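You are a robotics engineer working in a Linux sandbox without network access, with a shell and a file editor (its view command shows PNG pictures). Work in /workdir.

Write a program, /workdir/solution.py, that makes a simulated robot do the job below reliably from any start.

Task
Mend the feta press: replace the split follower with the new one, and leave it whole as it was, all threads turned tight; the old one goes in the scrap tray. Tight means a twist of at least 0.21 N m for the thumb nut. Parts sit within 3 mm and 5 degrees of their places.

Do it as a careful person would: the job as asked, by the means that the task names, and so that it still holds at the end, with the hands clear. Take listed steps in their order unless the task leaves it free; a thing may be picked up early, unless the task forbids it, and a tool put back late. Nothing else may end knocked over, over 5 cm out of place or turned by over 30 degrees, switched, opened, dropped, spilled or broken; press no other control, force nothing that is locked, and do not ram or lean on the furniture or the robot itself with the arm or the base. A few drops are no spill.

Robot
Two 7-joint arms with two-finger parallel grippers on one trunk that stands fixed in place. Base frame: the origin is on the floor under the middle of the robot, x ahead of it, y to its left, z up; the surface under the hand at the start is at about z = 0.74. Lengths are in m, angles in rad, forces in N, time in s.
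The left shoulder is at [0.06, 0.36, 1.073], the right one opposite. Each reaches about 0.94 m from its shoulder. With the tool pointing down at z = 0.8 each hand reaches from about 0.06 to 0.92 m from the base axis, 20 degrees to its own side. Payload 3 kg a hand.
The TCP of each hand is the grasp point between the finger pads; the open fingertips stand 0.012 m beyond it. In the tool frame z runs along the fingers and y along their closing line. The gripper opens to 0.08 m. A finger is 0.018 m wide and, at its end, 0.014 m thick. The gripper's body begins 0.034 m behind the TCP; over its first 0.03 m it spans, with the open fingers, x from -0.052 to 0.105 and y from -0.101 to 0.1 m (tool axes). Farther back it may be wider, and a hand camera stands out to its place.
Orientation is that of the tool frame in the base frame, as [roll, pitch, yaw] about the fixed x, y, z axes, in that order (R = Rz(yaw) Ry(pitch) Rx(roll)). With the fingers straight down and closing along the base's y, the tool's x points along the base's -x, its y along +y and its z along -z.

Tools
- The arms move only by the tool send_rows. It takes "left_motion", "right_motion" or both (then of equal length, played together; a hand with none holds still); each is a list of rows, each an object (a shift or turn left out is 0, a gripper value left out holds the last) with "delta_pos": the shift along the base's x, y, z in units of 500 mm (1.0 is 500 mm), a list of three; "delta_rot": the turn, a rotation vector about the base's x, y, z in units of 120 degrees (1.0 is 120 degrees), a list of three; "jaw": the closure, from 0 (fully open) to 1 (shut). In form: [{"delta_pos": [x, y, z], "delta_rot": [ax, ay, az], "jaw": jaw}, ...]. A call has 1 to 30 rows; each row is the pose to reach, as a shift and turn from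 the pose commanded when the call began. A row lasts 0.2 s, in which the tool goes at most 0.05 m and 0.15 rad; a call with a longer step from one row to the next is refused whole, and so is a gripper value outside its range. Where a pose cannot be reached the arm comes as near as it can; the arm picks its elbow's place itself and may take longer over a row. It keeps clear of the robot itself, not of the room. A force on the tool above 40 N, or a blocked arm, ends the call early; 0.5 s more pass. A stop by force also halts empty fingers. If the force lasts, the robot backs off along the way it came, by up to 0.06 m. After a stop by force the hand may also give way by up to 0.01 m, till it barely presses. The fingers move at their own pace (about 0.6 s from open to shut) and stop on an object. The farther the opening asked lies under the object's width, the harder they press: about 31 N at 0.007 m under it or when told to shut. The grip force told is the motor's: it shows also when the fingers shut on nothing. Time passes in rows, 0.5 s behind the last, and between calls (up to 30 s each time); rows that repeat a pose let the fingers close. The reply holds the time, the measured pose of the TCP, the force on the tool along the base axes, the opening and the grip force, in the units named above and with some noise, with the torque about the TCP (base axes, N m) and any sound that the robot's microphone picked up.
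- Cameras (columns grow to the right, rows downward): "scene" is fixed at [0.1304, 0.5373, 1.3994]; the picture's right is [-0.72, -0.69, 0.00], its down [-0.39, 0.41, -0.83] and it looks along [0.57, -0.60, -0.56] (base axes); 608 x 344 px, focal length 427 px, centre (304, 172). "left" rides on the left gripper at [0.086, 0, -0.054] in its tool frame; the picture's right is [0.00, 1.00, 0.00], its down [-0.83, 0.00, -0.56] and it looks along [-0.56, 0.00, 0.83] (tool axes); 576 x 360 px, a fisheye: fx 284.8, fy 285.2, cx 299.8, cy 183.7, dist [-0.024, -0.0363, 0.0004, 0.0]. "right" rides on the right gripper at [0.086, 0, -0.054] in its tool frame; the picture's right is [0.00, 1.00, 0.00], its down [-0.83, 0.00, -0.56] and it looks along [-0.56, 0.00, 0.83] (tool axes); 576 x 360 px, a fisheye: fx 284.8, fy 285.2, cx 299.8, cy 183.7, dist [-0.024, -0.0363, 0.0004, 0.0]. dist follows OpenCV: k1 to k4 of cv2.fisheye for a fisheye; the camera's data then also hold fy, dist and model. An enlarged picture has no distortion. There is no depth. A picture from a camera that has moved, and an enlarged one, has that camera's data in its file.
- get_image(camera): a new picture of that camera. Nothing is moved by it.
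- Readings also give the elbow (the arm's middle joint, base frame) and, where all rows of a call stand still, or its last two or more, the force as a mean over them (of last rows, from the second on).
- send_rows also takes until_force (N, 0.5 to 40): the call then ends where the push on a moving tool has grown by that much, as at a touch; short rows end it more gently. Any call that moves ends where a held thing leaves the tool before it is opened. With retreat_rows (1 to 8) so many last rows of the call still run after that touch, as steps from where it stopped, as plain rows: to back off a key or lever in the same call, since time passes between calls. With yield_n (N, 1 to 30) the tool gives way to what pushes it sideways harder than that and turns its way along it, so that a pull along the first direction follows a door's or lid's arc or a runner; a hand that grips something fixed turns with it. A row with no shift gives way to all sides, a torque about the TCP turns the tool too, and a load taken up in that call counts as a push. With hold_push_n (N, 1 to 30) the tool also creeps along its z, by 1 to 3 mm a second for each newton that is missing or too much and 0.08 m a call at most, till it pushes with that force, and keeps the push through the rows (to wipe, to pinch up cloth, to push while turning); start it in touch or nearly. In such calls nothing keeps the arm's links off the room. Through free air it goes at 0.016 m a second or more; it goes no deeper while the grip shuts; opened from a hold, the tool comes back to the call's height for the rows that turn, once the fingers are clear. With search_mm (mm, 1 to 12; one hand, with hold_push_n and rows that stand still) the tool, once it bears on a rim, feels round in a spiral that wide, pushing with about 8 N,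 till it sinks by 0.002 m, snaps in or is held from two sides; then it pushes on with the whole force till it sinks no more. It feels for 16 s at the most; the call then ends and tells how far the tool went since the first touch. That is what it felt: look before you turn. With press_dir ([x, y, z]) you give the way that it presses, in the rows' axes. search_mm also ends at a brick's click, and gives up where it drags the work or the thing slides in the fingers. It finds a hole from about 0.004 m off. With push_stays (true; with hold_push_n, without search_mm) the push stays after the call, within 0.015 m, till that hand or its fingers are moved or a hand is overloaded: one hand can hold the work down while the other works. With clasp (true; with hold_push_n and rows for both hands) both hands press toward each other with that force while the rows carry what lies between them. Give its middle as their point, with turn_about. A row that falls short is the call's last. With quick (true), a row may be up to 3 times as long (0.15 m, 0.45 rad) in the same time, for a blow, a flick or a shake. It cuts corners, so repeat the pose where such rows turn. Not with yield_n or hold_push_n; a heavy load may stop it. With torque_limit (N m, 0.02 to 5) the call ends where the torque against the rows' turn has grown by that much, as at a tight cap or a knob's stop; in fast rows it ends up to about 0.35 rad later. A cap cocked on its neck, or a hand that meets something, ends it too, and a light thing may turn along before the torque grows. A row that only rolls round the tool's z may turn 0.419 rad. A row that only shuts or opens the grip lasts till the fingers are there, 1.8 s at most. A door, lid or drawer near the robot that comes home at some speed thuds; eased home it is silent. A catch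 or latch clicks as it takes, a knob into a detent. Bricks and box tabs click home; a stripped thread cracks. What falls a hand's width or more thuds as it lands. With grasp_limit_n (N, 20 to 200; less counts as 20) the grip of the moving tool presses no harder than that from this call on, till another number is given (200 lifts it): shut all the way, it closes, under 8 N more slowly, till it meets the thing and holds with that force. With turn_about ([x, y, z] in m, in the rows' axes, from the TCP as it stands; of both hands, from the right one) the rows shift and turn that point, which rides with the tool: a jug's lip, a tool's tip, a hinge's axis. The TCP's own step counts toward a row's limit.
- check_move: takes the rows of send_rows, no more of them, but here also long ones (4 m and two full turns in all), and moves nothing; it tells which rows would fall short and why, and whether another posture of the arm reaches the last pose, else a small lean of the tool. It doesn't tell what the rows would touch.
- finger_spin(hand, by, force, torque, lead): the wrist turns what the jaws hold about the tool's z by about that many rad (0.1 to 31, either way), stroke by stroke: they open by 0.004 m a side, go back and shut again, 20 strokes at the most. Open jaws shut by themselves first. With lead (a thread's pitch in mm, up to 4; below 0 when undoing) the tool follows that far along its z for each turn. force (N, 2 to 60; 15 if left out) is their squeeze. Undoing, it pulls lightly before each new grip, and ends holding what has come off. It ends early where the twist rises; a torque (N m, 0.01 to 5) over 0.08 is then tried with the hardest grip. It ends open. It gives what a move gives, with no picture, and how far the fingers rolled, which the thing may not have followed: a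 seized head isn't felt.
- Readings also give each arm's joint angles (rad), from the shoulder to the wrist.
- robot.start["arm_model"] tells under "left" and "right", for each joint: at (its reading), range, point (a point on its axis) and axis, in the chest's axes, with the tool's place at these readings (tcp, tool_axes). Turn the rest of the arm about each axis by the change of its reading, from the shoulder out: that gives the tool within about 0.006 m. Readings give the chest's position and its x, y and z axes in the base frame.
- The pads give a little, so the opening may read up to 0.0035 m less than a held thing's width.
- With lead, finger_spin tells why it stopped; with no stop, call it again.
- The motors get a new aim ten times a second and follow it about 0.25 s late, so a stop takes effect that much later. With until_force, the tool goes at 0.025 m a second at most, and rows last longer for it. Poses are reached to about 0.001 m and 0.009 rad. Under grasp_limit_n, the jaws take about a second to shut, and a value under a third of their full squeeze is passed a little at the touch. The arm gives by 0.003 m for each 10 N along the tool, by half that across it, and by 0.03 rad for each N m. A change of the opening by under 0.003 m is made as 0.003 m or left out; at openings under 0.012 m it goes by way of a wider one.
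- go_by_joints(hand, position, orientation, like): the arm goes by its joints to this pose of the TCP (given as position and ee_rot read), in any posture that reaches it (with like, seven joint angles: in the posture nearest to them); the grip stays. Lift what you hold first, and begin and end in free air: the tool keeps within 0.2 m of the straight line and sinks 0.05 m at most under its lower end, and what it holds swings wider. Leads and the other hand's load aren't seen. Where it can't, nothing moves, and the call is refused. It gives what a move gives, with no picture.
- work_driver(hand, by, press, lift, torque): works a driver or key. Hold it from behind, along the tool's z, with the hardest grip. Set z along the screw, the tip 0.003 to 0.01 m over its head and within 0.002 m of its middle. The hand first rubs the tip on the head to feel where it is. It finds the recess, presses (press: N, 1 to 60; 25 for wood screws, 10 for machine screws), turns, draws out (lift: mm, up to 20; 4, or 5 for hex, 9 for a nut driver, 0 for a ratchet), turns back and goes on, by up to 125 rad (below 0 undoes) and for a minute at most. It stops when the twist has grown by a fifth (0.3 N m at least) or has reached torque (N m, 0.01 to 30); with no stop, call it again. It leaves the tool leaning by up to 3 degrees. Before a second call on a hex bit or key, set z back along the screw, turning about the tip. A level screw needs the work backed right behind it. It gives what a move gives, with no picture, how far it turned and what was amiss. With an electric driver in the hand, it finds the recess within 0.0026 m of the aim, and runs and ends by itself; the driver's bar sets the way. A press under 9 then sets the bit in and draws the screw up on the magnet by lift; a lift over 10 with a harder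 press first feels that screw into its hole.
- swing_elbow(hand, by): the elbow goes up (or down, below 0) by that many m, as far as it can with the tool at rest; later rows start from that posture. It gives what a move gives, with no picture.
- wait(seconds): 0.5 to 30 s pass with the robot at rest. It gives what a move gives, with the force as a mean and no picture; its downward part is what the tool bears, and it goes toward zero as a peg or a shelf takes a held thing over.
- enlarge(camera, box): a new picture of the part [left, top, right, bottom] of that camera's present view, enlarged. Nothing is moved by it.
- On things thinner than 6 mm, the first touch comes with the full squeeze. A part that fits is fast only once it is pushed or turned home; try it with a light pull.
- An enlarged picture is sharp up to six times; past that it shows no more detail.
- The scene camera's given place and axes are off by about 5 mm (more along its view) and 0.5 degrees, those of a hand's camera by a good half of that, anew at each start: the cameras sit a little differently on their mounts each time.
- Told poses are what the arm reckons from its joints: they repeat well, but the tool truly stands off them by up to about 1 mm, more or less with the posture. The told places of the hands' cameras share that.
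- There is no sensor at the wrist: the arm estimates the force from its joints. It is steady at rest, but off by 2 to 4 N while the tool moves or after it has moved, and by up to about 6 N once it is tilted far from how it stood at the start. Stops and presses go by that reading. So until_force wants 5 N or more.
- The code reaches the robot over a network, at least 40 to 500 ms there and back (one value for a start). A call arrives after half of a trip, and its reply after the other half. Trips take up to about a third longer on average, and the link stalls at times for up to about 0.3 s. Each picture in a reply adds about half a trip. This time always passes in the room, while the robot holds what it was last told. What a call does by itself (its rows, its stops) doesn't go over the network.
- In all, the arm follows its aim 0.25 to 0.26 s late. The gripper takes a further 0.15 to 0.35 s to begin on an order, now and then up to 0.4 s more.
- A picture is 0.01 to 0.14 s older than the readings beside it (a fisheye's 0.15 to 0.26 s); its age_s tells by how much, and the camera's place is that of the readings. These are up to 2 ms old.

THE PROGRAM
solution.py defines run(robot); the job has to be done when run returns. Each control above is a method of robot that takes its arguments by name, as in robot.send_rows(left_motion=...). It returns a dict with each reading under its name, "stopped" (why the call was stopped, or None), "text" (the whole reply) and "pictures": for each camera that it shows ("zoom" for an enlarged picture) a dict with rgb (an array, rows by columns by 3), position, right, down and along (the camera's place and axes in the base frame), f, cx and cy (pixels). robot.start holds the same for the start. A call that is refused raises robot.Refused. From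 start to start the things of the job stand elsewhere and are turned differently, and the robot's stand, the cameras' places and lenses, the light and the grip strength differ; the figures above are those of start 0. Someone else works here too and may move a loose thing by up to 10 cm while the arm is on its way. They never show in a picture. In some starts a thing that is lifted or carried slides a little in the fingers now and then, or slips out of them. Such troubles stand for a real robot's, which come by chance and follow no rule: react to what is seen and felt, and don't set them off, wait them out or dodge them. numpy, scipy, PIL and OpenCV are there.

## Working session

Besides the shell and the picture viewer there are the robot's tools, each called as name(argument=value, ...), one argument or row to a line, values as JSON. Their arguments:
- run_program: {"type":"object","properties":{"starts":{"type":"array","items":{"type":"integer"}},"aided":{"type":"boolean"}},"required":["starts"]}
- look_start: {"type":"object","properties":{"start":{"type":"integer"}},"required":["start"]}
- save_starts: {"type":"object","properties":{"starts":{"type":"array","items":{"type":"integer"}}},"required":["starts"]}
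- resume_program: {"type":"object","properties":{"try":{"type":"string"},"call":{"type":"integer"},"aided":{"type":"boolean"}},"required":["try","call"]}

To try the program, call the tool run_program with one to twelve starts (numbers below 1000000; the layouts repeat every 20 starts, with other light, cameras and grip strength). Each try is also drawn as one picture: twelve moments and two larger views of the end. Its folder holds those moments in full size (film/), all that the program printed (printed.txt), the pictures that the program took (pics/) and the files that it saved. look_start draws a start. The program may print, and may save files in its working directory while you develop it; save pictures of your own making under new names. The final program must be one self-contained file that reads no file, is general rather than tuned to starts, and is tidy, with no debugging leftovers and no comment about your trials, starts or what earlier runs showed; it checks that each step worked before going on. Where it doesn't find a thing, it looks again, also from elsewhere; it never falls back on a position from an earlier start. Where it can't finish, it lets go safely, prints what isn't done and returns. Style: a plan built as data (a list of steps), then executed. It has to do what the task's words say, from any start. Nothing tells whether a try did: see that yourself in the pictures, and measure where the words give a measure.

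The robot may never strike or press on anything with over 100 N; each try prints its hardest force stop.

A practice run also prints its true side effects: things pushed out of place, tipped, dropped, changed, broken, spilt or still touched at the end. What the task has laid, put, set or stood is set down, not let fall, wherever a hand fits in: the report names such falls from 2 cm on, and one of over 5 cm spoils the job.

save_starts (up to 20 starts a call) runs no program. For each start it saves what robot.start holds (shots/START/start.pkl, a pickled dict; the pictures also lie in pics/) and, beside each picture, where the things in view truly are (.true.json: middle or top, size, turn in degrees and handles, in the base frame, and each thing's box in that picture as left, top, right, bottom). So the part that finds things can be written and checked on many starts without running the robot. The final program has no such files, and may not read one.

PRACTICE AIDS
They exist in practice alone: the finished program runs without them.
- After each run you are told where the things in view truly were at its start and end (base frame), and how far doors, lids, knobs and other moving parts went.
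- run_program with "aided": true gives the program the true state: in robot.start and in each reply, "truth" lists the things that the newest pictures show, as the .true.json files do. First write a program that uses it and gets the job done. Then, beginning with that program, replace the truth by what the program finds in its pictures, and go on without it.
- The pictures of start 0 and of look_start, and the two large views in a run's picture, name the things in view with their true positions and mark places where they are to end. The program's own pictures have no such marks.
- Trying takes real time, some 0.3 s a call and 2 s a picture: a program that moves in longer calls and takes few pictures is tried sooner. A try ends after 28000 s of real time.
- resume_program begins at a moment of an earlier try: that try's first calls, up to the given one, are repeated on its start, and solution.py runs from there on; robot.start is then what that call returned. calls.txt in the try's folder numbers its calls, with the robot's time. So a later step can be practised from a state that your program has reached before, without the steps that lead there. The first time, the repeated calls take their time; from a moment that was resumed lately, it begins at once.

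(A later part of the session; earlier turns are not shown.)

run_program(
  starts=[134,135,136,137,138,139,140,141,142,143,144,145],
  aided=true,
)

```text
start 134: the program ran to its end; ended at 1231 s after 731 calls; force stops 0; side effects: none; picture: runs/024_start134/film.png
truly, at the start (base frame, m): press base middle [0.61, 0.01, 0.828], turned -99.0 degrees; cheese hoop middle [0.61, 0.01, 0.799], turned -99.0 degrees; new follower middle [0.545, -0.248, 0.794], turned 81.0 degrees; crossbar middle [0.61, 0.01, 0.867], turned -99.0 degrees; nylon spacer middle [0.621, 0.084, 0.885], turned -99.0 degrees; nylon spacer middle [0.599, -0.064, 0.885], turned -99.0 degrees; thumb nut middle [0.621, 0.084, 0.903], turned -99.0 degrees; thumb nut middle [0.599, -0.064, 0.903], turned -99.0 degrees; split follower middle [0.61, 0.01, 0.814], turned -99.0 degrees; feta scrap top [0.629, 0.208, 0.753], turned -88.0 degrees; scrap tray middle [0.629, 0.208, 0.761], turned -88.0 degrees
truly, at the end (base frame, m): press base middle [0.606, 0.01, 0.828], turned -99.0 degrees; cheese hoop middle [0.605, 0.01, 0.799], turned -99.0 degrees; new follower middle [0.605, 0.01, 0.814], turned 116.0 degrees; crossbar middle [0.606, 0.009, 0.867], turned -99.0 degrees; nylon spacer middle [0.619, 0.083, 0.885], turned -68.0 degrees; nylon spacer middle [0.594, -0.065, 0.885], turned -103.0 degrees; thumb nut middle [0.618, 0.084, 0.903], turned 89.0 degrees; thumb nut middle [0.594, -0.064, 0.903], turned -75.0 degrees; split follower middle [0.629, 0.21, 0.798], turned -134.0 degrees; feta scrap top [0.629, 0.209, 0.753], turned -88.0 degrees; red t-shirt middle [0.668, -0.515, 0.772], its own corners (two of the hem, then the upper outer ends) [[0.589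, -0.52, 0.741], [0.661, -0.511, 0.741], [0.718, -0.614, 0.741], [0.613, -0.439, 0.741]], the middle of its top edge [0.752, -0.538, 0.745], 20% lying open; scrap tray middle [0.629, 0.209, 0.761], turned -88.0 degrees
wring 0.03
wring 0.34
wring 0.41
wring 0.68
wring 0.69
The press has its new follower and is tight again; the split one is in the scrap tray.

start 135: the program ran to its end; ended at 1287 s after 601 calls; force stops 0; side effects: none; picture: runs/024_start135/film.png
truly, at the start (base frame, m): press base middle [0.579, -0.124, 0.828], turned -104.0 degrees; cheese hoop middle [0.579, -0.124, 0.799], turned -104.0 degrees; new follower middle [0.59, -0.341, 0.794], turned -154.0 degrees; crossbar middle [0.579, -0.124, 0.867], turned -104.0 degrees; nylon spacer middle [0.597, -0.052, 0.885], turned -104.0 degrees; nylon spacer middle [0.561, -0.197, 0.885], turned -104.0 degrees; thumb nut middle [0.597, -0.052, 0.903], turned -104.0 degrees; thumb nut middle [0.561, -0.197, 0.903], turned -104.0 degrees; split follower middle [0.579, -0.124, 0.814], turned -104.0 degrees; feta scrap top [0.615, 0.108, 0.753], turned -88.0 degrees; press board middle [0.584, -0.148, 0.744], turned -88.0 degrees; scrap tray middle [0.615, 0.108, 0.761], turned -88.0 degrees; press leaflet middle [0.849, -0.125, 0.873], turned -93.0 degrees
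truly, at the end (base frame, m): press base middle [0.572, -0.121, 0.828], turned -102.0 degrees; cheese hoop middle [0.572, -0.121, 0.799], turned -102.0 degrees; new follower middle [0.571, -0.121, 0.814], turned -119.0 degrees; crossbar middle [0.572, -0.122, 0.867], turned 78.0 degrees; nylon spacer middle [0.588, -0.047, 0.885], turned -102.0 degrees; nylon spacer middle [0.399, -0.285, 0.75], turned -96.0 degrees; thumb nut middle [0.392, 0.12, 0.748], turned 113.0 degrees; thumb nut middle [0.396, -0.362, 0.748], turned 22.0 degrees; split follower middle [0.615, 0.108, 0.798], turned -131.0 degrees; feta scrap top [0.615, 0.108, 0.753], turned -88.0 degrees; red t-shirt middle [0.668, -0.615, 0.772], its own corners (two of the hem, then the upper outer ends) [[0.589, -0.62, 0.741], [0.661, -0.611, 0.741], [0.718, -0.714, 0.741], [0.613, -0.539, 0.741]], the middle of its top edge [0.752, -0.638, 0.745], 20% lying open
DROP left nut [588.0, -47.0, 933.0]
Trouble: the left nut has slipped from the right hand
DROP right nut [550.0, -201.0, 957.0]
Trouble: the right nut has slipped from the right hand
Trouble: the right nut is not yet seen to stand upright
Trouble: the right hand was stopped: the hand fell short of its aim
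Trouble: the left spacer is not in the hand as it should be
DROP crossbar [565.0, -121.0, 959.0]
Trouble: the crossbar has slipped from the right hand
nudge [-1.6, -0.3] [-0.4, 0.5]
Not done: put the right spacer back; screw on the right thumb nut; screw on the left thumb nut; tighten the left thumb nut; tighten the right thumb nut; take the hands away.

start 136: the program ran to its end; ended at 1115 s after 575 calls; force stops 0; side effects: none; picture: runs/024_start136/film.png
truly, at the start (base frame, m): press base middle [0.605, -0.05, 0.828], turned -105.0 degrees; cheese hoop middle [0.605, -0.05, 0.799], turned -105.0 degrees; new follower middle [0.582, -0.31, 0.794], turned -162.0 degrees; crossbar middle [0.605, -0.05, 0.867], turned -105.0 degrees; nylon spacer middle [0.624, 0.023, 0.885], turned -105.0 degrees; nylon spacer middle [0.586, -0.122, 0.885], turned -105.0 degrees; thumb nut middle [0.624, 0.023, 0.903], turned -105.0 degrees; thumb nut middle [0.586, -0.122, 0.903], turned -105.0 degrees; split follower middle [0.605, -0.05, 0.814], turned -105.0 degrees; feta scrap top [0.622, 0.195, 0.753], turned -88.0 degrees; scrap tray middle [0.622, 0.195, 0.761], turned -88.0 degrees; press board middle [0.589, -0.061, 0.744], turned -88.0 degrees; red t-shirt middle [0.668, -0.566, 0.772], its own corners (two of the hem, then the upper outer ends) [[0.589, -0.57, 0.741], [0.661, -0.562, 0.741], [0.717, -0.664, 0.741], [0.613, -0.489, 0.741]], the middle of its top edge [0.752, -0.588, 0.745], 20% lying open
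truly, at the end (base frame, m): 
DROP right nut [575.0, -134.0, 957.0]
Trouble: the right nut has slipped from the right hand
Trouble: the right nut is not yet seen to stand upright
DROP right spacer [581.0, -128.0, 958.0]
Trouble: the right spacer has slipped from the right hand
Trouble: the right spacer is not yet seen to stand upright
Trouble: the left spacer is not in the hand as it should be
DROP left spacer [625.0, 20.0, 947.0]
Trouble: the left spacer has slipped from the left hand
DROP crossbar [558.0, -50.0, 960.0]
Trouble: the crossbar has slipped from the right hand
DROP new follower [621.0, -157.0, 1021.0]
Trouble: the new follower has slipped from the right hand
Trouble: the right hand was stopped: the hand fell short of its aim
Trouble: the right hand was stopped: the hand fell short of its aim
Trouble: the right hand was stopped: the hand fell short of its aim
Trouble: the right hand was stopped: the hand fell short of its aim
Trouble: the right hand was stopped: the hand fell short of its aim
Trouble: the right hand was stopped: the hand fell short of its aim
Trouble: the right hand was stopped: the hand fell short of its aim
Trouble: the right hand was stopped: the hand fell short of its aim
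Not done: put the new follower in the hoop; centre the follower and the hoop on the base; put the crossbar back; put the left spacer back; put the right spacer back; screw on the right thumb nut; screw on the left thumb nut; tighten the left thumb nut; tighten the right thumb nut; take the hands away.

start 137: the program ran to its end; ended at 1211 s after 705 calls; force stops 0; side effects: none; picture: runs/024_start137/film.png
truly, at the start (base frame, m): press base middle [0.612, 0.076, 0.828], turned -104.0 degrees; cheese hoop middle [0.612, 0.076, 0.799], turned -104.0 degrees; new follower middle [0.554, -0.119, 0.794], turned -146.0 degrees; crossbar middle [0.612, 0.076, 0.867], turned -104.0 degrees; nylon spacer middle [0.63, 0.149, 0.885], turned -104.0 degrees; nylon spacer middle [0.593, 0.004, 0.885], turned -104.0 degrees; thumb nut middle [0.63, 0.149, 0.903], turned -104.0 degrees; thumb nut middle [0.593, 0.004, 0.903], turned -104.0 degrees; split follower middle [0.612, 0.076, 0.814], turned -104.0 degrees; feta scrap top [0.629, 0.296, 0.753], turned -89.0 degrees; scrap tray middle [0.629, 0.296, 0.761], turned -89.0 degrees; press board middle [0.594, 0.04, 0.744], turned -89.0 degrees
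truly, at the end (base frame, m): press base middle [0.612, 0.076, 0.828], turned -104.0 degrees; cheese hoop middle [0.613, 0.076, 0.799], turned -104.0 degrees; new follower middle [0.554, -0.118, 0.794], turned -146.0 degrees; crossbar middle [0.612, 0.076, 0.867], turned -104.0 degrees; nylon spacer middle [0.41, -0.08, 0.75], turned -85.0 degrees; nylon spacer middle [0.282, -0.219, 0.75], turned 159.0 degrees; thumb nut middle [0.412, 0.319, 0.748], turned -100.0 degrees; thumb nut middle [0.405, -0.16, 0.748], turned -57.0 degrees; split follower middle [0.613, 0.076, 0.814], turned -104.0 degrees; feta scrap top [0.629, 0.296, 0.753], turned -89.0 degrees; red t-shirt middle [0.668, -0.466, 0.772], its own corners (two of the hem, then the upper outer ends) [[0.589, -0.47, 0.741], [0.661, -0.462, 0.741], [0.717, -0.564, 0.741], [0.613, -0.389, 0.741]], the middle of its top edge [0.752, -0.488, 0.745], 20% lying open; scrap tray middle [0.629, 0.296, 0.761], turned -89.0 degrees
DROP left nut [631.0, 150.0, 941.0]
Trouble: the left nut has slipped from the left hand
DROP right spacer [586.0, -0.0, 959.0]
Trouble: the right spacer has slipped from the left hand
Trouble: the left spacer was not found
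Trouble: the fingers did not get round the left spacer
Trouble: the left spacer is out of the left hand's reach
Trouble: the left spacer was not found
Trouble: given up
Trouble: given up
Trouble: given up
Trouble: given up
Trouble: given up
Not done: take off the left spacer; take off the crossbar; put the split follower in the scrap tray; put the new follower in the hoop; centre the follower and the hoop on the base; put the crossbar back; put the left spacer back; put the right spacer back; screw on the right thumb nut; screw on the left thumb nut; tighten the left thumb nut; tighten the right thumb nut; take the hands away.

start 138: the program ran to its end; ended at 921 s after 510 calls; force stops 4, the hardest at 44 N; side effects: none; picture: runs/024_start138/film.png
truly, at the start (base frame, m): press base middle [0.63, 0.034, 0.828], turned -114.0 degrees; cheese hoop middle [0.63, 0.034, 0.799], turned -114.0 degrees; new follower middle [0.65, -0.252, 0.794], turned -14.0 degrees; crossbar middle [0.63, 0.034, 0.867], turned -114.0 degrees; nylon spacer middle [0.66, 0.103, 0.885], turned -114.0 degrees; nylon spacer middle [0.6, -0.034, 0.885], turned -114.0 degrees; thumb nut middle [0.66, 0.103, 0.903], turned -114.0 degrees; thumb nut middle [0.6, -0.034, 0.903], turned -114.0 degrees; split follower middle [0.63, 0.034, 0.814], turned -114.0 degrees; feta scrap top [0.681, 0.246, 0.753], turned -91.0 degrees; scrap tray middle [0.681, 0.246, 0.761], turned -91.0 degrees; press board middle [0.638, -0.008, 0.744], turned -91.0 degrees
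truly, at the end (base frame, m): press base middle [0.625, 0.034, 0.828], turned -116.0 degrees; cheese hoop middle [0.627, 0.034, 0.799], turned -117.0 degrees; new follower middle [0.65, -0.252, 0.794], turned -14.0 degrees; crossbar middle [0.458, 0.039, 0.748], turned -92.0 degrees; nylon spacer middle [0.468, 0.198, 0.75], turned -112.0 degrees; nylon spacer middle [0.459, -0.119, 0.75], turned -114.0 degrees; thumb nut middle [0.466, 0.279, 0.748], turned 68.0 degrees; thumb nut middle [0.452, -0.199, 0.748], turned -57.0 degrees; split follower middle [0.441, 0.374, 0.785], turned -135.0 degrees; feta scrap top [0.681, 0.246, 0.753], turned -91.0 degrees; red t-shirt middle [0.718, -0.515, 0.772], its own corners (two of the hem, then the upper outer ends) [[0.639, -0.52, 0.741], [0.711, -0.511, 0.741], [0.768, -0.614, 0.741], [0.663, -0.439, 0.741]], the middle of its top edge [0.802, -0.538, 0.745], 20% lying open; scrap tray middle [0.681, 0.246, 0.761], turned -91.0 degrees
DROP left nut [637.0, 126.0, 956.0]
Trouble: the left nut has slipped from the left hand
Trouble: the left nut is not yet seen to stand upright
Trouble: the left nut is not yet seen to stand upright
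DROP left spacer [658.0, 102.0, 959.0]
Trouble: the left spacer has slipped from the left hand
DROP crossbar [625.0, 34.0, 936.0]
Trouble: the crossbar has slipped from the left hand
Trouble: the left hand was stopped: stopped in row 5 (left hand): the force on the tool passed its limit at 40 N (the readings are from after the stop); the commanded pose is now the measured one
Trouble: the left hand was stopped: stopped in row 5 (left hand): the force on the tool passed its limit at 40 N (the readings are from after the stop); the commanded pose is now the measured one
Trouble: the left hand was stopped: stopped in row 5 (left hand): the force on the tool passed its limit at 44 N (the readings are from after the stop); the commanded pose is now the measured one
Trouble: the left hand was stopped: stopped in row 6 (left hand): the force on the tool passed its limit at 40 N (the readings are from after the stop); the commanded pose is now the measured one
Not done: put the split follower in the scrap tray; put the new follower in the hoop; centre the follower and the hoop on the base; put the crossbar back; put the left spacer back; put the right spacer back; screw on the right thumb nut; screw on the left thumb nut; tighten the left thumb nut; tighten the right thumb nut; take the hands away.

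start 139: the program ran to its end; ended at 1759 s after 559 calls; force stops 0; side effects: none; picture: runs/024_start139/film.png
truly, at the start (base frame, m): press base middle [0.665, -0.078, 0.828], turned -99.0 degrees; cheese hoop middle [0.665, -0.078, 0.799], turned -99.0 degrees; new follower middle [0.634, -0.24, 0.794], turned 179.0 degrees; crossbar middle [0.665, -0.078, 0.867], turned -99.0 degrees; nylon spacer middle [0.676, -0.004, 0.885], turned -99.0 degrees; nylon spacer middle [0.653, -0.152, 0.885], turned -99.0 degrees; thumb nut middle [0.676, -0.004, 0.903], turned -99.0 degrees; thumb nut middle [0.653, -0.152, 0.903], turned -99.0 degrees; split follower middle [0.665, -0.078, 0.814], turned -99.0 degrees; feta scrap top [0.682, 0.203, 0.753], turned -93.0 degrees; scrap tray middle [0.682, 0.203, 0.761], turned -93.0 degrees; press leaflet middle [0.897, -0.104, 0.873], turned -92.0 degrees; press board middle [0.627, -0.05, 0.744], turned -93.0 degrees; red t-shirt middle [0.718, -0.516, 0.772], its own corners (two of the hem, then the upper outer ends) [[0.639, -0.52, 0.741], [0.711, -0.512, 0.741], [0.767, -0.614, 0.741], [0.663, -0.439, 0.741]], the middle of its top edge [0.802, -0.538, 0.745], 20% lying open
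truly, at the end (base frame, m): press base middle [0.657, -0.075, 0.828], turned -95.0 degrees; cheese hoop middle [0.657, -0.075, 0.799], turned -95.0 degrees; new follower middle [0.634, -0.24, 0.794], turned 179.0 degrees; crossbar middle [0.652, -0.074, 0.91], turned -95.0 degrees; nylon spacer middle [0.453, 0.106, 0.75], turned -86.0 degrees; nylon spacer middle [0.424, -0.212, 0.75], turned -97.0 degrees; thumb nut middle [0.457, 0.187, 0.748], turned -54.0 degrees; thumb nut middle [0.411, -0.291, 0.748], turned -79.0 degrees; split follower middle [0.657, -0.075, 0.814], turned -95.0 degrees; feta scrap top [0.682, 0.203, 0.753], turned -93.0 degrees; red t-shirt middle [0.718, -0.516, 0.772], its own corners (two of the hem, then the upper outer ends) [[0.639, -0.52, 0.741], [0.711, -0.512, 0.741], [0.767, -0.614, 0.741], [0.663, -0.439, 0.741]], the middle of its top edge [0.802, -0.538, 0.745], 20% lying open
DROP left nut [663.0, 2.0, 952.0]
Trouble: the left nut has slipped from the right hand
DROP right nut [645.0, -151.0, 956.0]
Trouble: the right nut has slipped from the right hand
DROP crossbar [655.0, -74.0, 956.0]
Trouble: the crossbar has slipped from the right hand
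Trouble: the crossbar was not found
Trouble: the crossbar was not found
Trouble: given up
Trouble: given up
Trouble: given up
Trouble: given up
Trouble: given up
Trouble: given up
Not done: take off the crossbar; put the split follower in the scrap tray; put the new follower in the hoop; centre the follower and the hoop on the base; put the crossbar back; put the left spacer back; put the right spacer back; screw on the right thumb nut; screw on the left thumb nut; tighten the left thumb nut; tighten the right thumb nut; take the hands away.

start 140: the program ran to its end; ended at 1375 s after 620 calls; force stops 0; side effects: feta bar was dropped, not set down; feta nut was dropped, not set down; feta nut was dropped, not set down; picture: runs/024_start140/film.png
truly, at the start (base frame, m): press base middle [0.636, -0.04, 0.828], turned -100.0 degrees; cheese hoop middle [0.636, -0.04, 0.799], turned -100.0 degrees; new follower middle [0.684, -0.253, 0.794], turned 167.0 degrees; crossbar middle [0.636, -0.04, 0.867], turned -100.0 degrees; nylon spacer middle [0.649, 0.034, 0.885], turned -100.0 degrees; nylon spacer middle [0.624, -0.114, 0.885], turned -100.0 degrees; thumb nut middle [0.649, 0.034, 0.903], turned -100.0 degrees; thumb nut middle [0.624, -0.114, 0.903], turned -100.0 degrees; split follower middle [0.636, -0.04, 0.814], turned -100.0 degrees; feta scrap top [0.687, 0.25, 0.753], turned -90.0 degrees; press board middle [0.648, -0.005, 0.744], turned -90.0 degrees; press leaflet middle [0.901, -0.003, 0.873], turned -89.0 degrees; scrap tray middle [0.687, 0.25, 0.761], turned -90.0 degrees
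truly, at the end (base frame, m): press base middle [0.638, -0.041, 0.828], turned -101.0 degrees; cheese hoop middle [0.638, -0.042, 0.799], turned -101.0 degrees; new follower middle [0.684, -0.253, 0.794], turned 167.0 degrees; crossbar middle [0.456, -0.044, 0.748], turned -88.0 degrees; nylon spacer middle [0.455, 0.116, 0.75], turned 78.0 degrees; nylon spacer middle [0.473, -0.208, 0.75], turned 68.0 degrees; thumb nut middle [0.45, 0.195, 0.748], turned 67.0 degrees; thumb nut middle [0.464, -0.284, 0.748], turned 157.0 degrees; split follower middle [0.638, -0.041, 0.814], turned -101.0 degrees; feta scrap top [0.688, 0.25, 0.753], turned -90.0 degrees; red t-shirt middle [0.718, -0.566, 0.772], its own corners (two of the hem, then the upper outer ends) [[0.639, -0.57, 0.741], [0.711, -0.562, 0.741], [0.767, -0.664, 0.741], [0.663, -0.489, 0.741]], the middle of its top edge [0.802, -0.588, 0.745], 20% lying open; scrap tray middle [0.688, 0.25, 0.761], turned -90.0 degrees
DROP left nut [628.0, 52.0, 957.0]
Trouble: the left nut has slipped from the left hand
Trouble: the left nut is not yet seen to stand upright
DROP right nut [611.0, -129.0, 956.0]
Trouble: the right nut has slipped from the right hand
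Trouble: the right nut is not yet seen to stand upright
DROP right spacer [621.0, -116.0, 947.0]
Trouble: the right spacer has slipped from the right hand
Trouble: the right spacer is not yet seen to stand upright
DROP left spacer [648.0, 33.0, 958.0]
Trouble: the left spacer has slipped from the left hand
Trouble: the left spacer is not in the hand as it should be
Trouble: the left spacer has slipped from the left hand
Trouble: the left spacer is not yet seen to stand upright
DROP crossbar [632.0, -42.0, 960.0]
Trouble: the crossbar has slipped from the right hand
Not done: put the split follower in the scrap tray; put the new follower in the hoop; centre the follower and the hoop on the base; put the crossbar back; put the left spacer back; put the right spacer back; screw on the right thumb nut; screw on the left thumb nut; tighten the left thumb nut; tighten the right thumb nut; take the hands away.

start 141: the program ran to its end; ended at 1290 s after 784 calls; force stops 0; side effects: none; picture: runs/024_start141/film.png
truly, at the start (base frame, m): press base middle [0.55, 0.136, 0.828], turned -89.0 degrees; cheese hoop middle [0.55, 0.136, 0.799], turned -89.0 degrees; new follower middle [0.574, -0.155, 0.794], turned -120.0 degrees; crossbar middle [0.55, 0.136, 0.867], turned -89.0 degrees; nylon spacer middle [0.549, 0.211, 0.885], turned -89.0 degrees; nylon spacer middle [0.551, 0.061, 0.885], turned -89.0 degrees; thumb nut middle [0.549, 0.211, 0.903], turned -89.0 degrees; thumb nut middle [0.551, 0.061, 0.903], turned -89.0 degrees; split follower middle [0.55, 0.136, 0.814], turned -89.0 degrees; feta scrap top [0.632, 0.324, 0.753], turned -90.0 degrees; press board middle [0.59, 0.069, 0.744], turned -90.0 degrees; scrap tray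 middle [0.632, 0.324, 0.761], turned -90.0 degrees; press leaflet middle [0.865, 0.064, 0.873], turned -90.0 degrees
truly, at the end (base frame, m): press base middle [0.549, 0.137, 0.828], turned -88.0 degrees; cheese hoop middle [0.549, 0.137, 0.799], turned -88.0 degrees; new follower middle [0.55, 0.137, 0.814], turned -159.0 degrees; crossbar middle [0.549, 0.137, 0.867], turned -87.0 degrees; nylon spacer middle [0.545, 0.211, 0.886], turned -45.0 degrees; nylon spacer middle [0.552, 0.062, 0.884], turned -81.0 degrees; thumb nut middle [0.546, 0.212, 0.904], turned 67.0 degrees; thumb nut middle [0.552, 0.062, 0.903], turned 65.0 degrees; split follower middle [0.631, 0.323, 0.798], turned -49.0 degrees; feta scrap top [0.632, 0.324, 0.753], turned -90.0 degrees; red t-shirt middle [0.668, -0.415, 0.772], its own corners (two of the hem, then the upper outer ends) [[0.589, -0.42, 0.741], [0.661, -0.411, 0.741], [0.718, -0.514, 0.741], [0.613, -0.339, 0.741]], the middle of its top edge [0.752, -0.438, 0.745], 20% lying open; scrap tray middle [0.632, 0.324, 0.761], turned -90.0 degrees
DROP left nut [549.0, 212.0, 939.0]
Trouble: the left nut has slipped from the left hand
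DROP right nut [532.0, 40.0, 957.0]
Trouble: the right nut has slipped from the left hand
Trouble: the right nut is not yet seen to stand upright
Trouble: the left spacer is not in the hand as it should be
nudge [-1.2, 0.9] [-0.3, 0.7]
DROP crossbar [481.0, 173.0, 960.0]
Trouble: the crossbar has slipped from the left hand
DROP right nut [396.0, -100.0, 823.0]
Trouble: the right nut has slipped from the left hand
Not done: tighten the left thumb nut; tighten the right thumb nut; take the hands away.

start 142: the program ran to its end; ended at 1401 s after 608 calls; force stops 0; side effects: none; picture: runs/024_start142/film.png
truly, at the start (base frame, m): press base middle [0.689, 0.029, 0.828], turned -95.0 degrees; cheese hoop middle [0.689, 0.029, 0.799], turned -95.0 degrees; new follower middle [0.678, -0.21, 0.794], turned 14.0 degrees; crossbar middle [0.689, 0.029, 0.867], turned -95.0 degrees; nylon spacer middle [0.695, 0.104, 0.885], turned -95.0 degrees; nylon spacer middle [0.683, -0.046, 0.885], turned -95.0 degrees; thumb nut middle [0.695, 0.104, 0.903], turned -95.0 degrees; thumb nut middle [0.683, -0.046, 0.903], turned -95.0 degrees; split follower middle [0.689, 0.029, 0.814], turned -95.0 degrees; feta scrap top [0.709, 0.235, 0.753], turned -88.0 degrees
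truly, at the end (base frame, m): press base middle [0.689, 0.027, 0.828], turned -96.0 degrees; cheese hoop middle [0.689, 0.027, 0.799], turned -96.0 degrees; new follower middle [0.678, -0.21, 0.794], turned 14.0 degrees; crossbar middle [0.688, 0.027, 0.868], turned -96.0 degrees; nylon spacer middle [0.697, 0.098, 0.912], turned -67.0 degrees; nylon spacer middle [0.492, -0.134, 0.75], turned -112.0 degrees; thumb nut middle [0.485, 0.268, 0.748], turned -22.0 degrees; thumb nut middle [0.487, -0.214, 0.748], turned 157.0 degrees; split follower middle [0.689, 0.028, 0.814], turned -96.0 degrees; feta scrap top [0.709, 0.235, 0.753], turned -88.0 degrees; red t-shirt middle [0.768, -0.515, 0.772], its own corners (two of the hem, then the upper outer ends) [[0.689, -0.52, 0.741], [0.761, -0.511, 0.741], [0.818, -0.614, 0.741], [0.713, -0.439, 0.741]], the middle of its top edge [0.852, -0.538, 0.745], 20% lying open
DROP left nut [672.0, 123.0, 957.0]
Trouble: the left nut has slipped from the left hand
DROP right nut [664.0, -62.0, 958.0]
Trouble: the right nut has slipped from the right hand
DROP right spacer [681.0, -48.0, 945.0]
Trouble: the right spacer has slipped from the right hand
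DROP left spacer [698.0, 101.0, 958.0]
Trouble: the left spacer has slipped from the left hand
Trouble: the left spacer is out of the right hand's reach
Trouble: the left spacer is out of the right hand's reach
Trouble: the left spacer was not found
Trouble: the left spacer was not found
Trouble: given up
Trouble: given up
Trouble: given up
Trouble: given up
Not done: take off the left spacer; take off the crossbar; put the split follower in the scrap tray; put the new follower in the hoop; centre the follower and the hoop on the base; put the crossbar back; put the left spacer back; put the right spacer back; screw on the right thumb nut; screw on the left thumb nut; tighten the left thumb nut; tighten the right thumb nut; take the hands away.

start 143: the program ran to its end; ended at 1122 s after 833 calls; force stops 0; side effects: none; picture: runs/024_start143/film.png
truly, at the start (base frame, m): press base middle [0.651, 0.048, 0.828], turned -100.0 degrees; cheese hoop middle [0.651, 0.048, 0.799], turned -100.0 degrees; new follower middle [0.633, -0.145, 0.794], turned 31.0 degrees; crossbar middle [0.651, 0.048, 0.867], turned -100.0 degrees; nylon spacer middle [0.664, 0.122, 0.885], turned -100.0 degrees; nylon spacer middle [0.638, -0.026, 0.885], turned -100.0 degrees; thumb nut middle [0.664, 0.122, 0.903], turned -100.0 degrees; thumb nut middle [0.638, -0.026, 0.903], turned -100.0 degrees; split follower middle [0.651, 0.048, 0.814], turned -100.0 degrees; feta scrap top [0.648, 0.3, 0.753], turned -86.0 degrees; scrap tray middle [0.648, 0.3, 0.761], turned -86.0 degrees; press board middle [0.624, 0.043, 0.744], turned -86.0 degrees
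truly, at the end (base frame, m): press base middle [0.651, 0.049, 0.828], turned -100.0 degrees; cheese hoop middle [0.651, 0.049, 0.799], turned -100.0 degrees; new follower middle [0.65, 0.049, 0.814], turned 43.0 degrees; crossbar middle [0.651, 0.049, 0.867], turned -101.0 degrees; nylon spacer middle [0.664, 0.123, 0.884], turned -87.0 degrees; nylon spacer middle [0.637, -0.025, 0.886], turned -99.0 degrees; thumb nut middle [0.664, 0.123, 0.902], turned -132.0 degrees; thumb nut middle [0.638, -0.025, 0.904], turned -167.0 degrees; split follower middle [0.647, 0.299, 0.798], turned -135.0 degrees; feta scrap top [0.649, 0.3, 0.753], turned -86.0 degrees; scrap tray middle [0.649, 0.3, 0.761], turned -86.0 degrees; red t-shirt middle [0.718, -0.465, 0.772], its own corners (two of the hem, then the upper outer ends) [[0.639, -0.47, 0.741], [0.711, -0.461, 0.741], [0.768, -0.564, 0.741], [0.663, -0.389, 0.741]], the middle of its top edge [0.802, -0.488, 0.745], 20% lying open
nudge [0.4, -1.4] [-0.0, -0.2]
wring -0.01
wring 0.03
wring 0.05
wring 0.34
wring 0.45
wring 0.45
wring 0.47
The press has its new follower and is tight again; the split one is in the scrap tray.

start 144: the program ran to its end; ended at 1451 s after 878 calls; force stops 0; side effects: none; picture: runs/024_start144/film.png
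truly, at the start (base frame, m): press base middle [0.623, 0.015, 0.828], turned -74.0 degrees; cheese hoop middle [0.623, 0.015, 0.799], turned -74.0 degrees; new follower middle [0.642, -0.184, 0.794], turned -40.0 degrees; crossbar middle [0.623, 0.015, 0.867], turned -74.0 degrees; nylon spacer middle [0.603, 0.088, 0.885], turned -74.0 degrees; nylon spacer middle [0.643, -0.057, 0.885], turned -74.0 degrees; thumb nut middle [0.603, 0.088, 0.903], turned -74.0 degrees; thumb nut middle [0.643, -0.057, 0.903], turned -74.0 degrees; split follower middle [0.623, 0.015, 0.814], turned -74.0 degrees; feta scrap top [0.68, 0.228, 0.753], turned -90.0 degrees; scrap tray middle [0.68, 0.228, 0.761], turned -90.0 degrees; press board middle [0.638, -0.027, 0.744], turned -90.0 degrees
truly, at the end (base frame, m): press base middle [0.621, 0.011, 0.828], turned -78.0 degrees; cheese hoop middle [0.62, 0.01, 0.799], turned -77.0 degrees; new follower middle [0.621, 0.011, 0.814], turned -69.0 degrees; crossbar middle [0.62, 0.011, 0.867], turned -77.0 degrees; nylon spacer middle [0.603, 0.084, 0.884], turned -67.0 degrees; nylon spacer middle [0.637, -0.062, 0.885], turned -72.0 degrees; thumb nut middle [0.604, 0.084, 0.902], turned -49.0 degrees; thumb nut middle [0.637, -0.063, 0.903], turned -37.0 degrees; split follower middle [0.678, 0.228, 0.798], turned -48.0 degrees; feta scrap top [0.679, 0.227, 0.753], turned -90.0 degrees; red t-shirt middle [0.718, -0.515, 0.772], its own corners (two of the hem, then the upper outer ends) [[0.639, -0.52, 0.741], [0.711, -0.511, 0.741], [0.768, -0.614, 0.741], [0.663, -0.439, 0.741]], the middle of its top edge [0.802, -0.538, 0.745], 20% lying open
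DROP left nut [601.0, 88.0, 956.0]
Trouble: the left nut has slipped from the left hand
DROP right nut [621.0, -78.0, 957.0]
Trouble: the right nut has slipped from the right hand
DROP crossbar [553.0, 10.0, 960.0]
Trouble: the crossbar has slipped from the left hand
DROP split follower [619.0, 12.0, 927.0]
Trouble: the split follower has slipped from the left hand
wring 0.28
wring 0.03
wring 0.46
wring 0.46
Not done: tighten the right thumb nut; take the hands away.

start 145: the program ran to its end; ended at 1394 s after 812 calls; force stops 0; side effects: feta nut was dropped, not set down; feta follower was dropped, not set down; feta bar was dropped, not set down; picture: runs/024_start145/film.png
truly, at the start (base frame, m): press base middle [0.58, -0.038, 0.828], turned -73.0 degrees; cheese hoop middle [0.58, -0.038, 0.799], turned -73.0 degrees; new follower middle [0.572, -0.277, 0.794], turned 63.0 degrees; crossbar middle [0.58, -0.038, 0.867], turned -73.0 degrees; nylon spacer middle [0.558, 0.034, 0.885], turned -73.0 degrees; nylon spacer middle [0.601, -0.11, 0.885], turned -73.0 degrees; thumb nut middle [0.558, 0.034, 0.903], turned -73.0 degrees; thumb nut middle [0.601, -0.11, 0.903], turned -73.0 degrees; split follower middle [0.58, -0.038, 0.814], turned -73.0 degrees; feta scrap top [0.628, 0.169, 0.753], turned -89.0 degrees; scrap tray middle [0.628, 0.169, 0.761], turned -89.0 degrees; press board middle [0.595, -0.086, 0.744], turned -89.0 degrees
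truly, at the end (base frame, m): press base middle [0.574, -0.043, 0.828], turned -76.0 degrees; cheese hoop middle [0.573, -0.043, 0.799], turned -76.0 degrees; new follower middle [0.573, -0.043, 0.814], turned 35.0 degrees; crossbar middle [0.574, -0.043, 0.867], turned -76.0 degrees; nylon spacer middle [0.556, 0.03, 0.885], turned -68.0 degrees; nylon spacer middle [0.591, -0.115, 0.885], turned -76.0 degrees; thumb nut middle [0.556, 0.03, 0.904], turned -179.0 degrees; thumb nut middle [0.591, -0.116, 0.903], turned 60.0 degrees; split follower middle [0.63, 0.169, 0.798], turned -48.0 degrees; feta scrap top [0.628, 0.169, 0.753], turned -89.0 degrees; red t-shirt middle [0.668, -0.566, 0.772], its own corners (two of the hem, then the upper outer ends) [[0.589, -0.57, 0.741], [0.661, -0.562, 0.741], [0.717, -0.664, 0.741], [0.613, -0.489, 0.741]], the middle of its top edge [0.752, -0.588, 0.745], 20% lying open
DROP left nut [552.0, 41.0, 957.0]
Trouble: the left nut has slipped from the left hand
DROP right spacer [596.0, -115.0, 949.0]
Trouble: the right spacer has slipped from the right hand
DROP left spacer [561.0, 31.0, 956.0]
Trouble: the left spacer has slipped from the left hand
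DROP crossbar [538.0, -41.0, 959.0]
Trouble: the crossbar has slipped from the right hand
DROP new follower [572.0, -277.0, 939.0]
Trouble: the new follower has slipped from the right hand
nudge [-0.9, 1.5] [-0.1, 0.3]
DROP crossbar [478.0, 22.0, 960.0]
Trouble: the crossbar has slipped from the right hand
Not done: tighten the left thumb nut; tighten the right thumb nut; take the hands away.
```

```bash
cd /workdir; grep -n "STEP\|TROUBLE\|DROP\|HEARD" runs/024_start138/log.txt | cut -c1-170 | tail -32; n=$(grep -n "STEP scrap" runs/024_start138/log.txt | head -1 | cut -d: -f1); sed -n "$n,+45p" runs/024_start138/log.txt | cut -c1-230
```

```text
132: 229.0 TROUBLE Trouble('the left nut has slipped from the left hand') 
133: 229.0 STEP recover
162: 301.7 TROUBLE Trouble('the left nut is not yet seen to stand upright') 
163: 301.7 STEP recover
191: 372.9 TROUBLE Trouble('the left nut is not yet seen to stand upright') 
192: 372.9 STEP recover
217: 431.4 STEP take_off left nut
218: 431.4 STEP take_off right nut
309: 592.9 STEP take_off right spacer
330: 623.2 STEP take_off left spacer
347: 648.5 DROP left spacer [658.2, 101.7, 959.1]
349: 652.8 TROUBLE Trouble('the left spacer has slipped from the left hand') 
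350: 652.8 STEP recover
372: 683.4 STEP take_off left spacer
373: 683.4 STEP take_off crossbar
388: 706.9 DROP crossbar [624.6, 33.5, 935.6]
390: 711.2 TROUBLE Trouble('the crossbar has slipped from the left hand') 
391: 711.2 STEP recover
416: 750.9 STEP take_off crossbar
417: 750.9 STEP scrap split follower
438: 783.0 TROUBLE Trouble('the left hand was stopped: stopped in row 5 (left hand): the force on the tool passed its limit at 40 N (the readings are from after the stop)
439: 783.0 STEP recover
449: 799.1 STEP scrap split follower
463: 821.4 TROUBLE Trouble('the left hand was stopped: stopped in row 5 (left hand): the force on the tool passed its limit at 40 N (the readings are from after the stop)
464: 821.4 STEP recover
474: 837.1 STEP scrap split follower
489: 860.8 TROUBLE Trouble('the left hand was stopped: stopped in row 5 (left hand): the force on the tool passed its limit at 44 N (the readings are from after the stop)
490: 860.8 STEP recover
500: 876.5 STEP scrap split follower
514: 900.8 TROUBLE Trouble('the left hand was stopped: stopped in row 6 (left hand): the force on the tool passed its limit at 40 N (the readings are from after the stop)
515: 900.8 STEP recover
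525: 916.8 STEP give_up
 750.9 STEP scrap split follower
 753.5   #409 l n5  [458.6, 37.4, 954.9] y-1.60 e [0.0, -0.3, -0.1] F [-0.2, -1.0, 0.2] Tz -0.02 w48.2 j7 -1.06 
 757.5   #410 l n15 o50 [629.5, 32.5, 954.8] y0.30 e [0.4, 0.1, -0.2] F [-0.2, -1.9, 0.1] Tz -0.06 w48.2 j7 0.37 
 758.8   #411 l n3  [629.1, 32.2, 899.4] y0.30 e [-0.0, -0.2, 0.4] F [-2.1, -0.9, 1.9] Tz 0.11 w48.2 j7 0.33 
 758.8  GAUGE 107_l_split_follower OK 0.67/0.35 w0.11 [625.6, 34.0, 769.0] d [-3.5, 1.5, 0.0] yaw -23.5 tilt 0.0  TRUE d[0.6, -0.0, 0.0] tilt 0
 762.5   #413 l n12  [626.0, 33.6, 847.0] y0.30 e [0.4, -0.4, 0.0] F [-0.9, -1.7, 0.4] Tz 0.2 w48.2 j7 0.30 
 762.5  GAUGE 108_l_split_follower OK 0.67/0.37 w0.10 [626.3, 34.3, 769.0] d [0.6, 0.3, 0.0] yaw -23.5 tilt 0.0  TRUE d[1.3, 0.3, 0.0] tilt 0
 764.2   #415 l n2  [626.6, 33.6, 847.4] y0.30 e [0.3, -0.7, 0.4] F [-1.5, -2.3, 0.2] Tz 0.2 w48.2 j7 0.30 
 765.4   #416 l n2  [626.1, 34.9, 847.1] y0.30 e [-0.2, 0.6, 0.1] F [-1.3, -2.0, 0.6] Tz 0.2 w48.2 j7 0.30 
 766.6   #417 l n2  [626.0, 34.9, 846.1] y0.30 e [-0.3, 0.6, -0.9] F [-0.3, -2.1, 1.1] Tz 0.17 w48.2 j7 0.30 
 768.5   #418 l n0 o0 [626.3, 34.3, 846.3] y0.30 e [0.0, 0.0, -0.7] F [-2.0, -2.0, 1.0] Tz 0.13 w29.3 j7 0.31 
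 771.9   #419 l n13  [625.9, 33.9, 914.6] y0.30 e [-0.4, -0.4, -0.4] F [-0.9, 0.1, -0.3] Tz 0.07 w29.3 j7 0.35 
 773.3   #420 l n3  [626.4, 34.5, 929.8] y0.30 e [0.1, 0.2, -0.2] F [-1.6, -2.1, -1.7] Tz 0.06 w29.3 j7 0.35 
 773.3  GAUGE 109_l_split_follower OK 0.76/0.63 w0.13 [625.6, 34.5, 852.5] d [-0.9, 0.0, -0.0] yaw -23.5 tilt 0.6 grip [1.3, 0.0, 77.3] TRUE d[1.0, -0.2, 0.5] tilt 0
 775.4   #422 l n4  [626.1, 33.9, 1020.0] y0.30 e [-0.2, -0.4, -1.0] F [0.2, -1.9, 0.5] Tz 0.06 w29.3 j7 0.42 
 777.0   #423 l n4  [680.4, 61.4, 1020.4] y0.00 e [-0.5, -0.1, -0.6] F [-1.2, -2.1, -0.8] Tz 0.12 w29.3 j7 0.08 
 777.0  GAUGE 110_l_scrap_tray OK 0.62/0.35 w0.05 [641.5, 56.5, 749.0] d [0.5, -5.0, 0.0] yaw -26.5 tilt 0.0  TRUE d[-39.5, -189.5, 0.5] tilt 0
 778.8   #425 l n2  [681.1, 56.2, 1020.7] y0.00 e [-0.4, -0.3, -0.3] F [-0.9, 0.1, -1.1] Tz 0.1 w29.3 j7 0.09 
 778.8  GAUGE 111_l_scrap_tray OK 0.64/0.37 w0.05 [641.8, 56.7, 749.0] d [0.3, 0.2, 0.0] yaw -26.5 tilt 0.0  TRUE d[-39.2, -189.3, 0.5] tilt 0
 781.1   #427 l n4  [642.6, 57.1, 1020.5] y0.40 e [-0.4, -0.1, -0.5] F [-1.3, -1.4, -0.6] Tz 0.0 w29.3 j7 0.46 
 783.0   #428 l n6  [643.2, 57.2, 904.8] y0.40 e [0.0, 0.0, 0.0] F [-1.8, 0.0, 3.5] Tz 0.08 w29.3 j7 0.39 STOP stopped in row 5 (left hand): the force on the tool passed its limit at 40 N (the readings are from after the stop); th
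 783.0 TROUBLE Trouble('the left hand was stopped: stopped in row 5 (left hand): the force on the tool passed its limit at 40 N (the readings are from after the stop); the commanded pose is now the measured one') 
 783.0 STEP recover
 786.0   #430 l n4  [642.8, 57.5, 1021.0] y0.40 e [-0.4, 0.3, -0.0] F [-0.3, 0.5, 0.1] Tz 0.02 w29.3 j7 0.46 
 789.0   #431 l n11  [442.5, 373.7, 1020.2] y0.00 e [-0.3, -0.1, -0.8] F [-0.7, -2.0, -0.4] Tz 0.16 w29.3 j7 -0.48 
 791.6   #432 l n6  [442.3, 373.6, 847.2] y0.00 e [-0.5, -0.2, -0.1] F [-0.5, 0.0, -0.1] Tz 0.11 w29.3 j7 0.18 
 791.6  GAUGE 112_l_split_follower OK 0.84/0.73 w0.15 [440.3, 373.8, 771.4] d [-0.4, -0.1, 1.5] yaw -41.0 tilt 1.4 grip [1.7, -0.1, 75.8] TRUE d[1.4, 0.0, -0.6] tilt 1
 794.1   #434 l n6  [443.0, 373.9, 823.3] y0.00 e [-0.2, 0.0, -0.5] F [-2.1, -1.7, -0.7] Tz 0.03 w29.3 j7 0.39 
 796.2   #435 l n7  [443.0, 373.6, 815.6] y-0.00 e [0.0, 0.0, 0.0] F [-2.0, -1.5, -1.2] Tz 0.15 w29.3 j7 0.44 STOP stopped in row 6 (left hand): the force on the tool changed by as much as was asked; the commanded pose now lies on
 797.4   #436 l n0 o46 [443.0, 373.6, 815.6] y-0.00 e [0.0, 0.0, 0.0] F [-1.9, -1.3, -1.3] Tz 0.17 w46.2 j7 0.44 
 799.1   #437 l n4  [443.7, 373.8, 867.7] y-0.00 e [0.7, 0.2, 0.1] F [-3.5, 0.2, 0.0] Tz 0.23 w46.2 j7 -0.20 
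 799.1  GAUGE 113_l_split_follower OK 0.81/0.65 w0.14 [441.0, 374.1, 739.3] d [-0.2, 0.3, -0.4] yaw -41.0 tilt 0.3  TRUE d[0.2, 0.2, -0.7] tilt 0
 799.1 STEP scrap split follower
 802.8   #439 l n2 o50 [441.3, 374.8, 869.0] y0.00 e [-0.0, 0.5, -0.3] F [-3.0, -0.2, -0.6] Tz 0.1 w50.3 j7 -0.24 
 802.8  GAUGE 114_l_split_follower OK 0.78/0.59 w0.14 [441.1, 374.3, 739.5] d [0.2, 0.3, 0.1] yaw -41.0 tilt 0.3  TRUE d[0.4, 0.5, -0.5] tilt 0
 806.6   #441 l n12  [441.0, 374.9, 817.5] y0.00 e [-0.5, 0.3, 0.0] F [-1.7, -1.8, 0.3] Tz 0.06 w50.3 j7 0.34 
 806.6  GAUGE 115_l_split_follower OK 0.82/0.74 w0.15 [441.0, 374.2, 739.6] d [-0.1, -0.1, 0.1] yaw -41.0 tilt 0.8  TRUE d[0.6, 0.5, -0.4] tilt 0
 808.3   #443 l n2  [442.1, 374.6, 817.4] y0.00 e [0.1, -0.1, -0.2] F [-2.5, -1.9, 0.7] Tz 0.05 w50.3 j7 0.34 
 810.2   #444 l n0 o0 [442.0, 374.6, 817.5] y0.00 e [0.0, -0.1, -0.1] F [-2.5, -2.4, 0.7] Tz 0.05 w29.3 j7 0.34 
 811.6   #445 l n3  [442.0, 374.6, 832.6] y0.00 e [0.0, -0.1, 0.0] F [-0.6, -0.9, 0.0] Tz 0.1 w29.3 j7 0.21 
 811.6  GAUGE 116_l_split_follower OK 0.80/0.71 w0.15 [441.0, 375.0, 754.8] d [-0.1, 0.9, 0.2] yaw -41.1 tilt 0.9 grip [1.4, 0.4, 77.8] TRUE d[0.7, 0.2, -0.2] tilt 0
 814.4   #447 l n6  [442.1, 374.2, 1020.8] y0.00 e [0.1, -0.5, -0.2] F [-1.0, -2.0, -1.8] Tz 0.17 w29.3 j7 -0.44 
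 817.4   #448 l n11  [681.9, 56.5, 1020.8] y0.00 e [0.1, -0.2, -0.2] F [-0.1, -1.7, -0.4] Tz 0.16 w29.3 j7 0.12 
 817.4  GAUGE 117_l_scrap_tray OK 0.64/0.37 w0.05 [641.6, 57.0, 749.0] d [-0.2, 0.3, 0.0] yaw -26.5 tilt 0.0  TRUE d[-39.4, -189.0, 0.5] tilt 0
 819.7   #450 l n4  [642.7, 57.5, 1020.9] y0.40 e [-0.4, 0.3, -0.1] F [-0.2, -3.1, 0.6] Tz 0.11 w29.3 j7 0.51 
 821.4   #451 l n6  [644.6, 56.3, 906.1] y0.40 e [0.0, 0.0, 0.0] F [-1.5, -1.1, 1.1] Tz 0.13 w29.3 j7 0.43 STOP stopped in row 5 (left hand): the force on the tool passed its limit at 40 N (the readings are from after the stop); t
```

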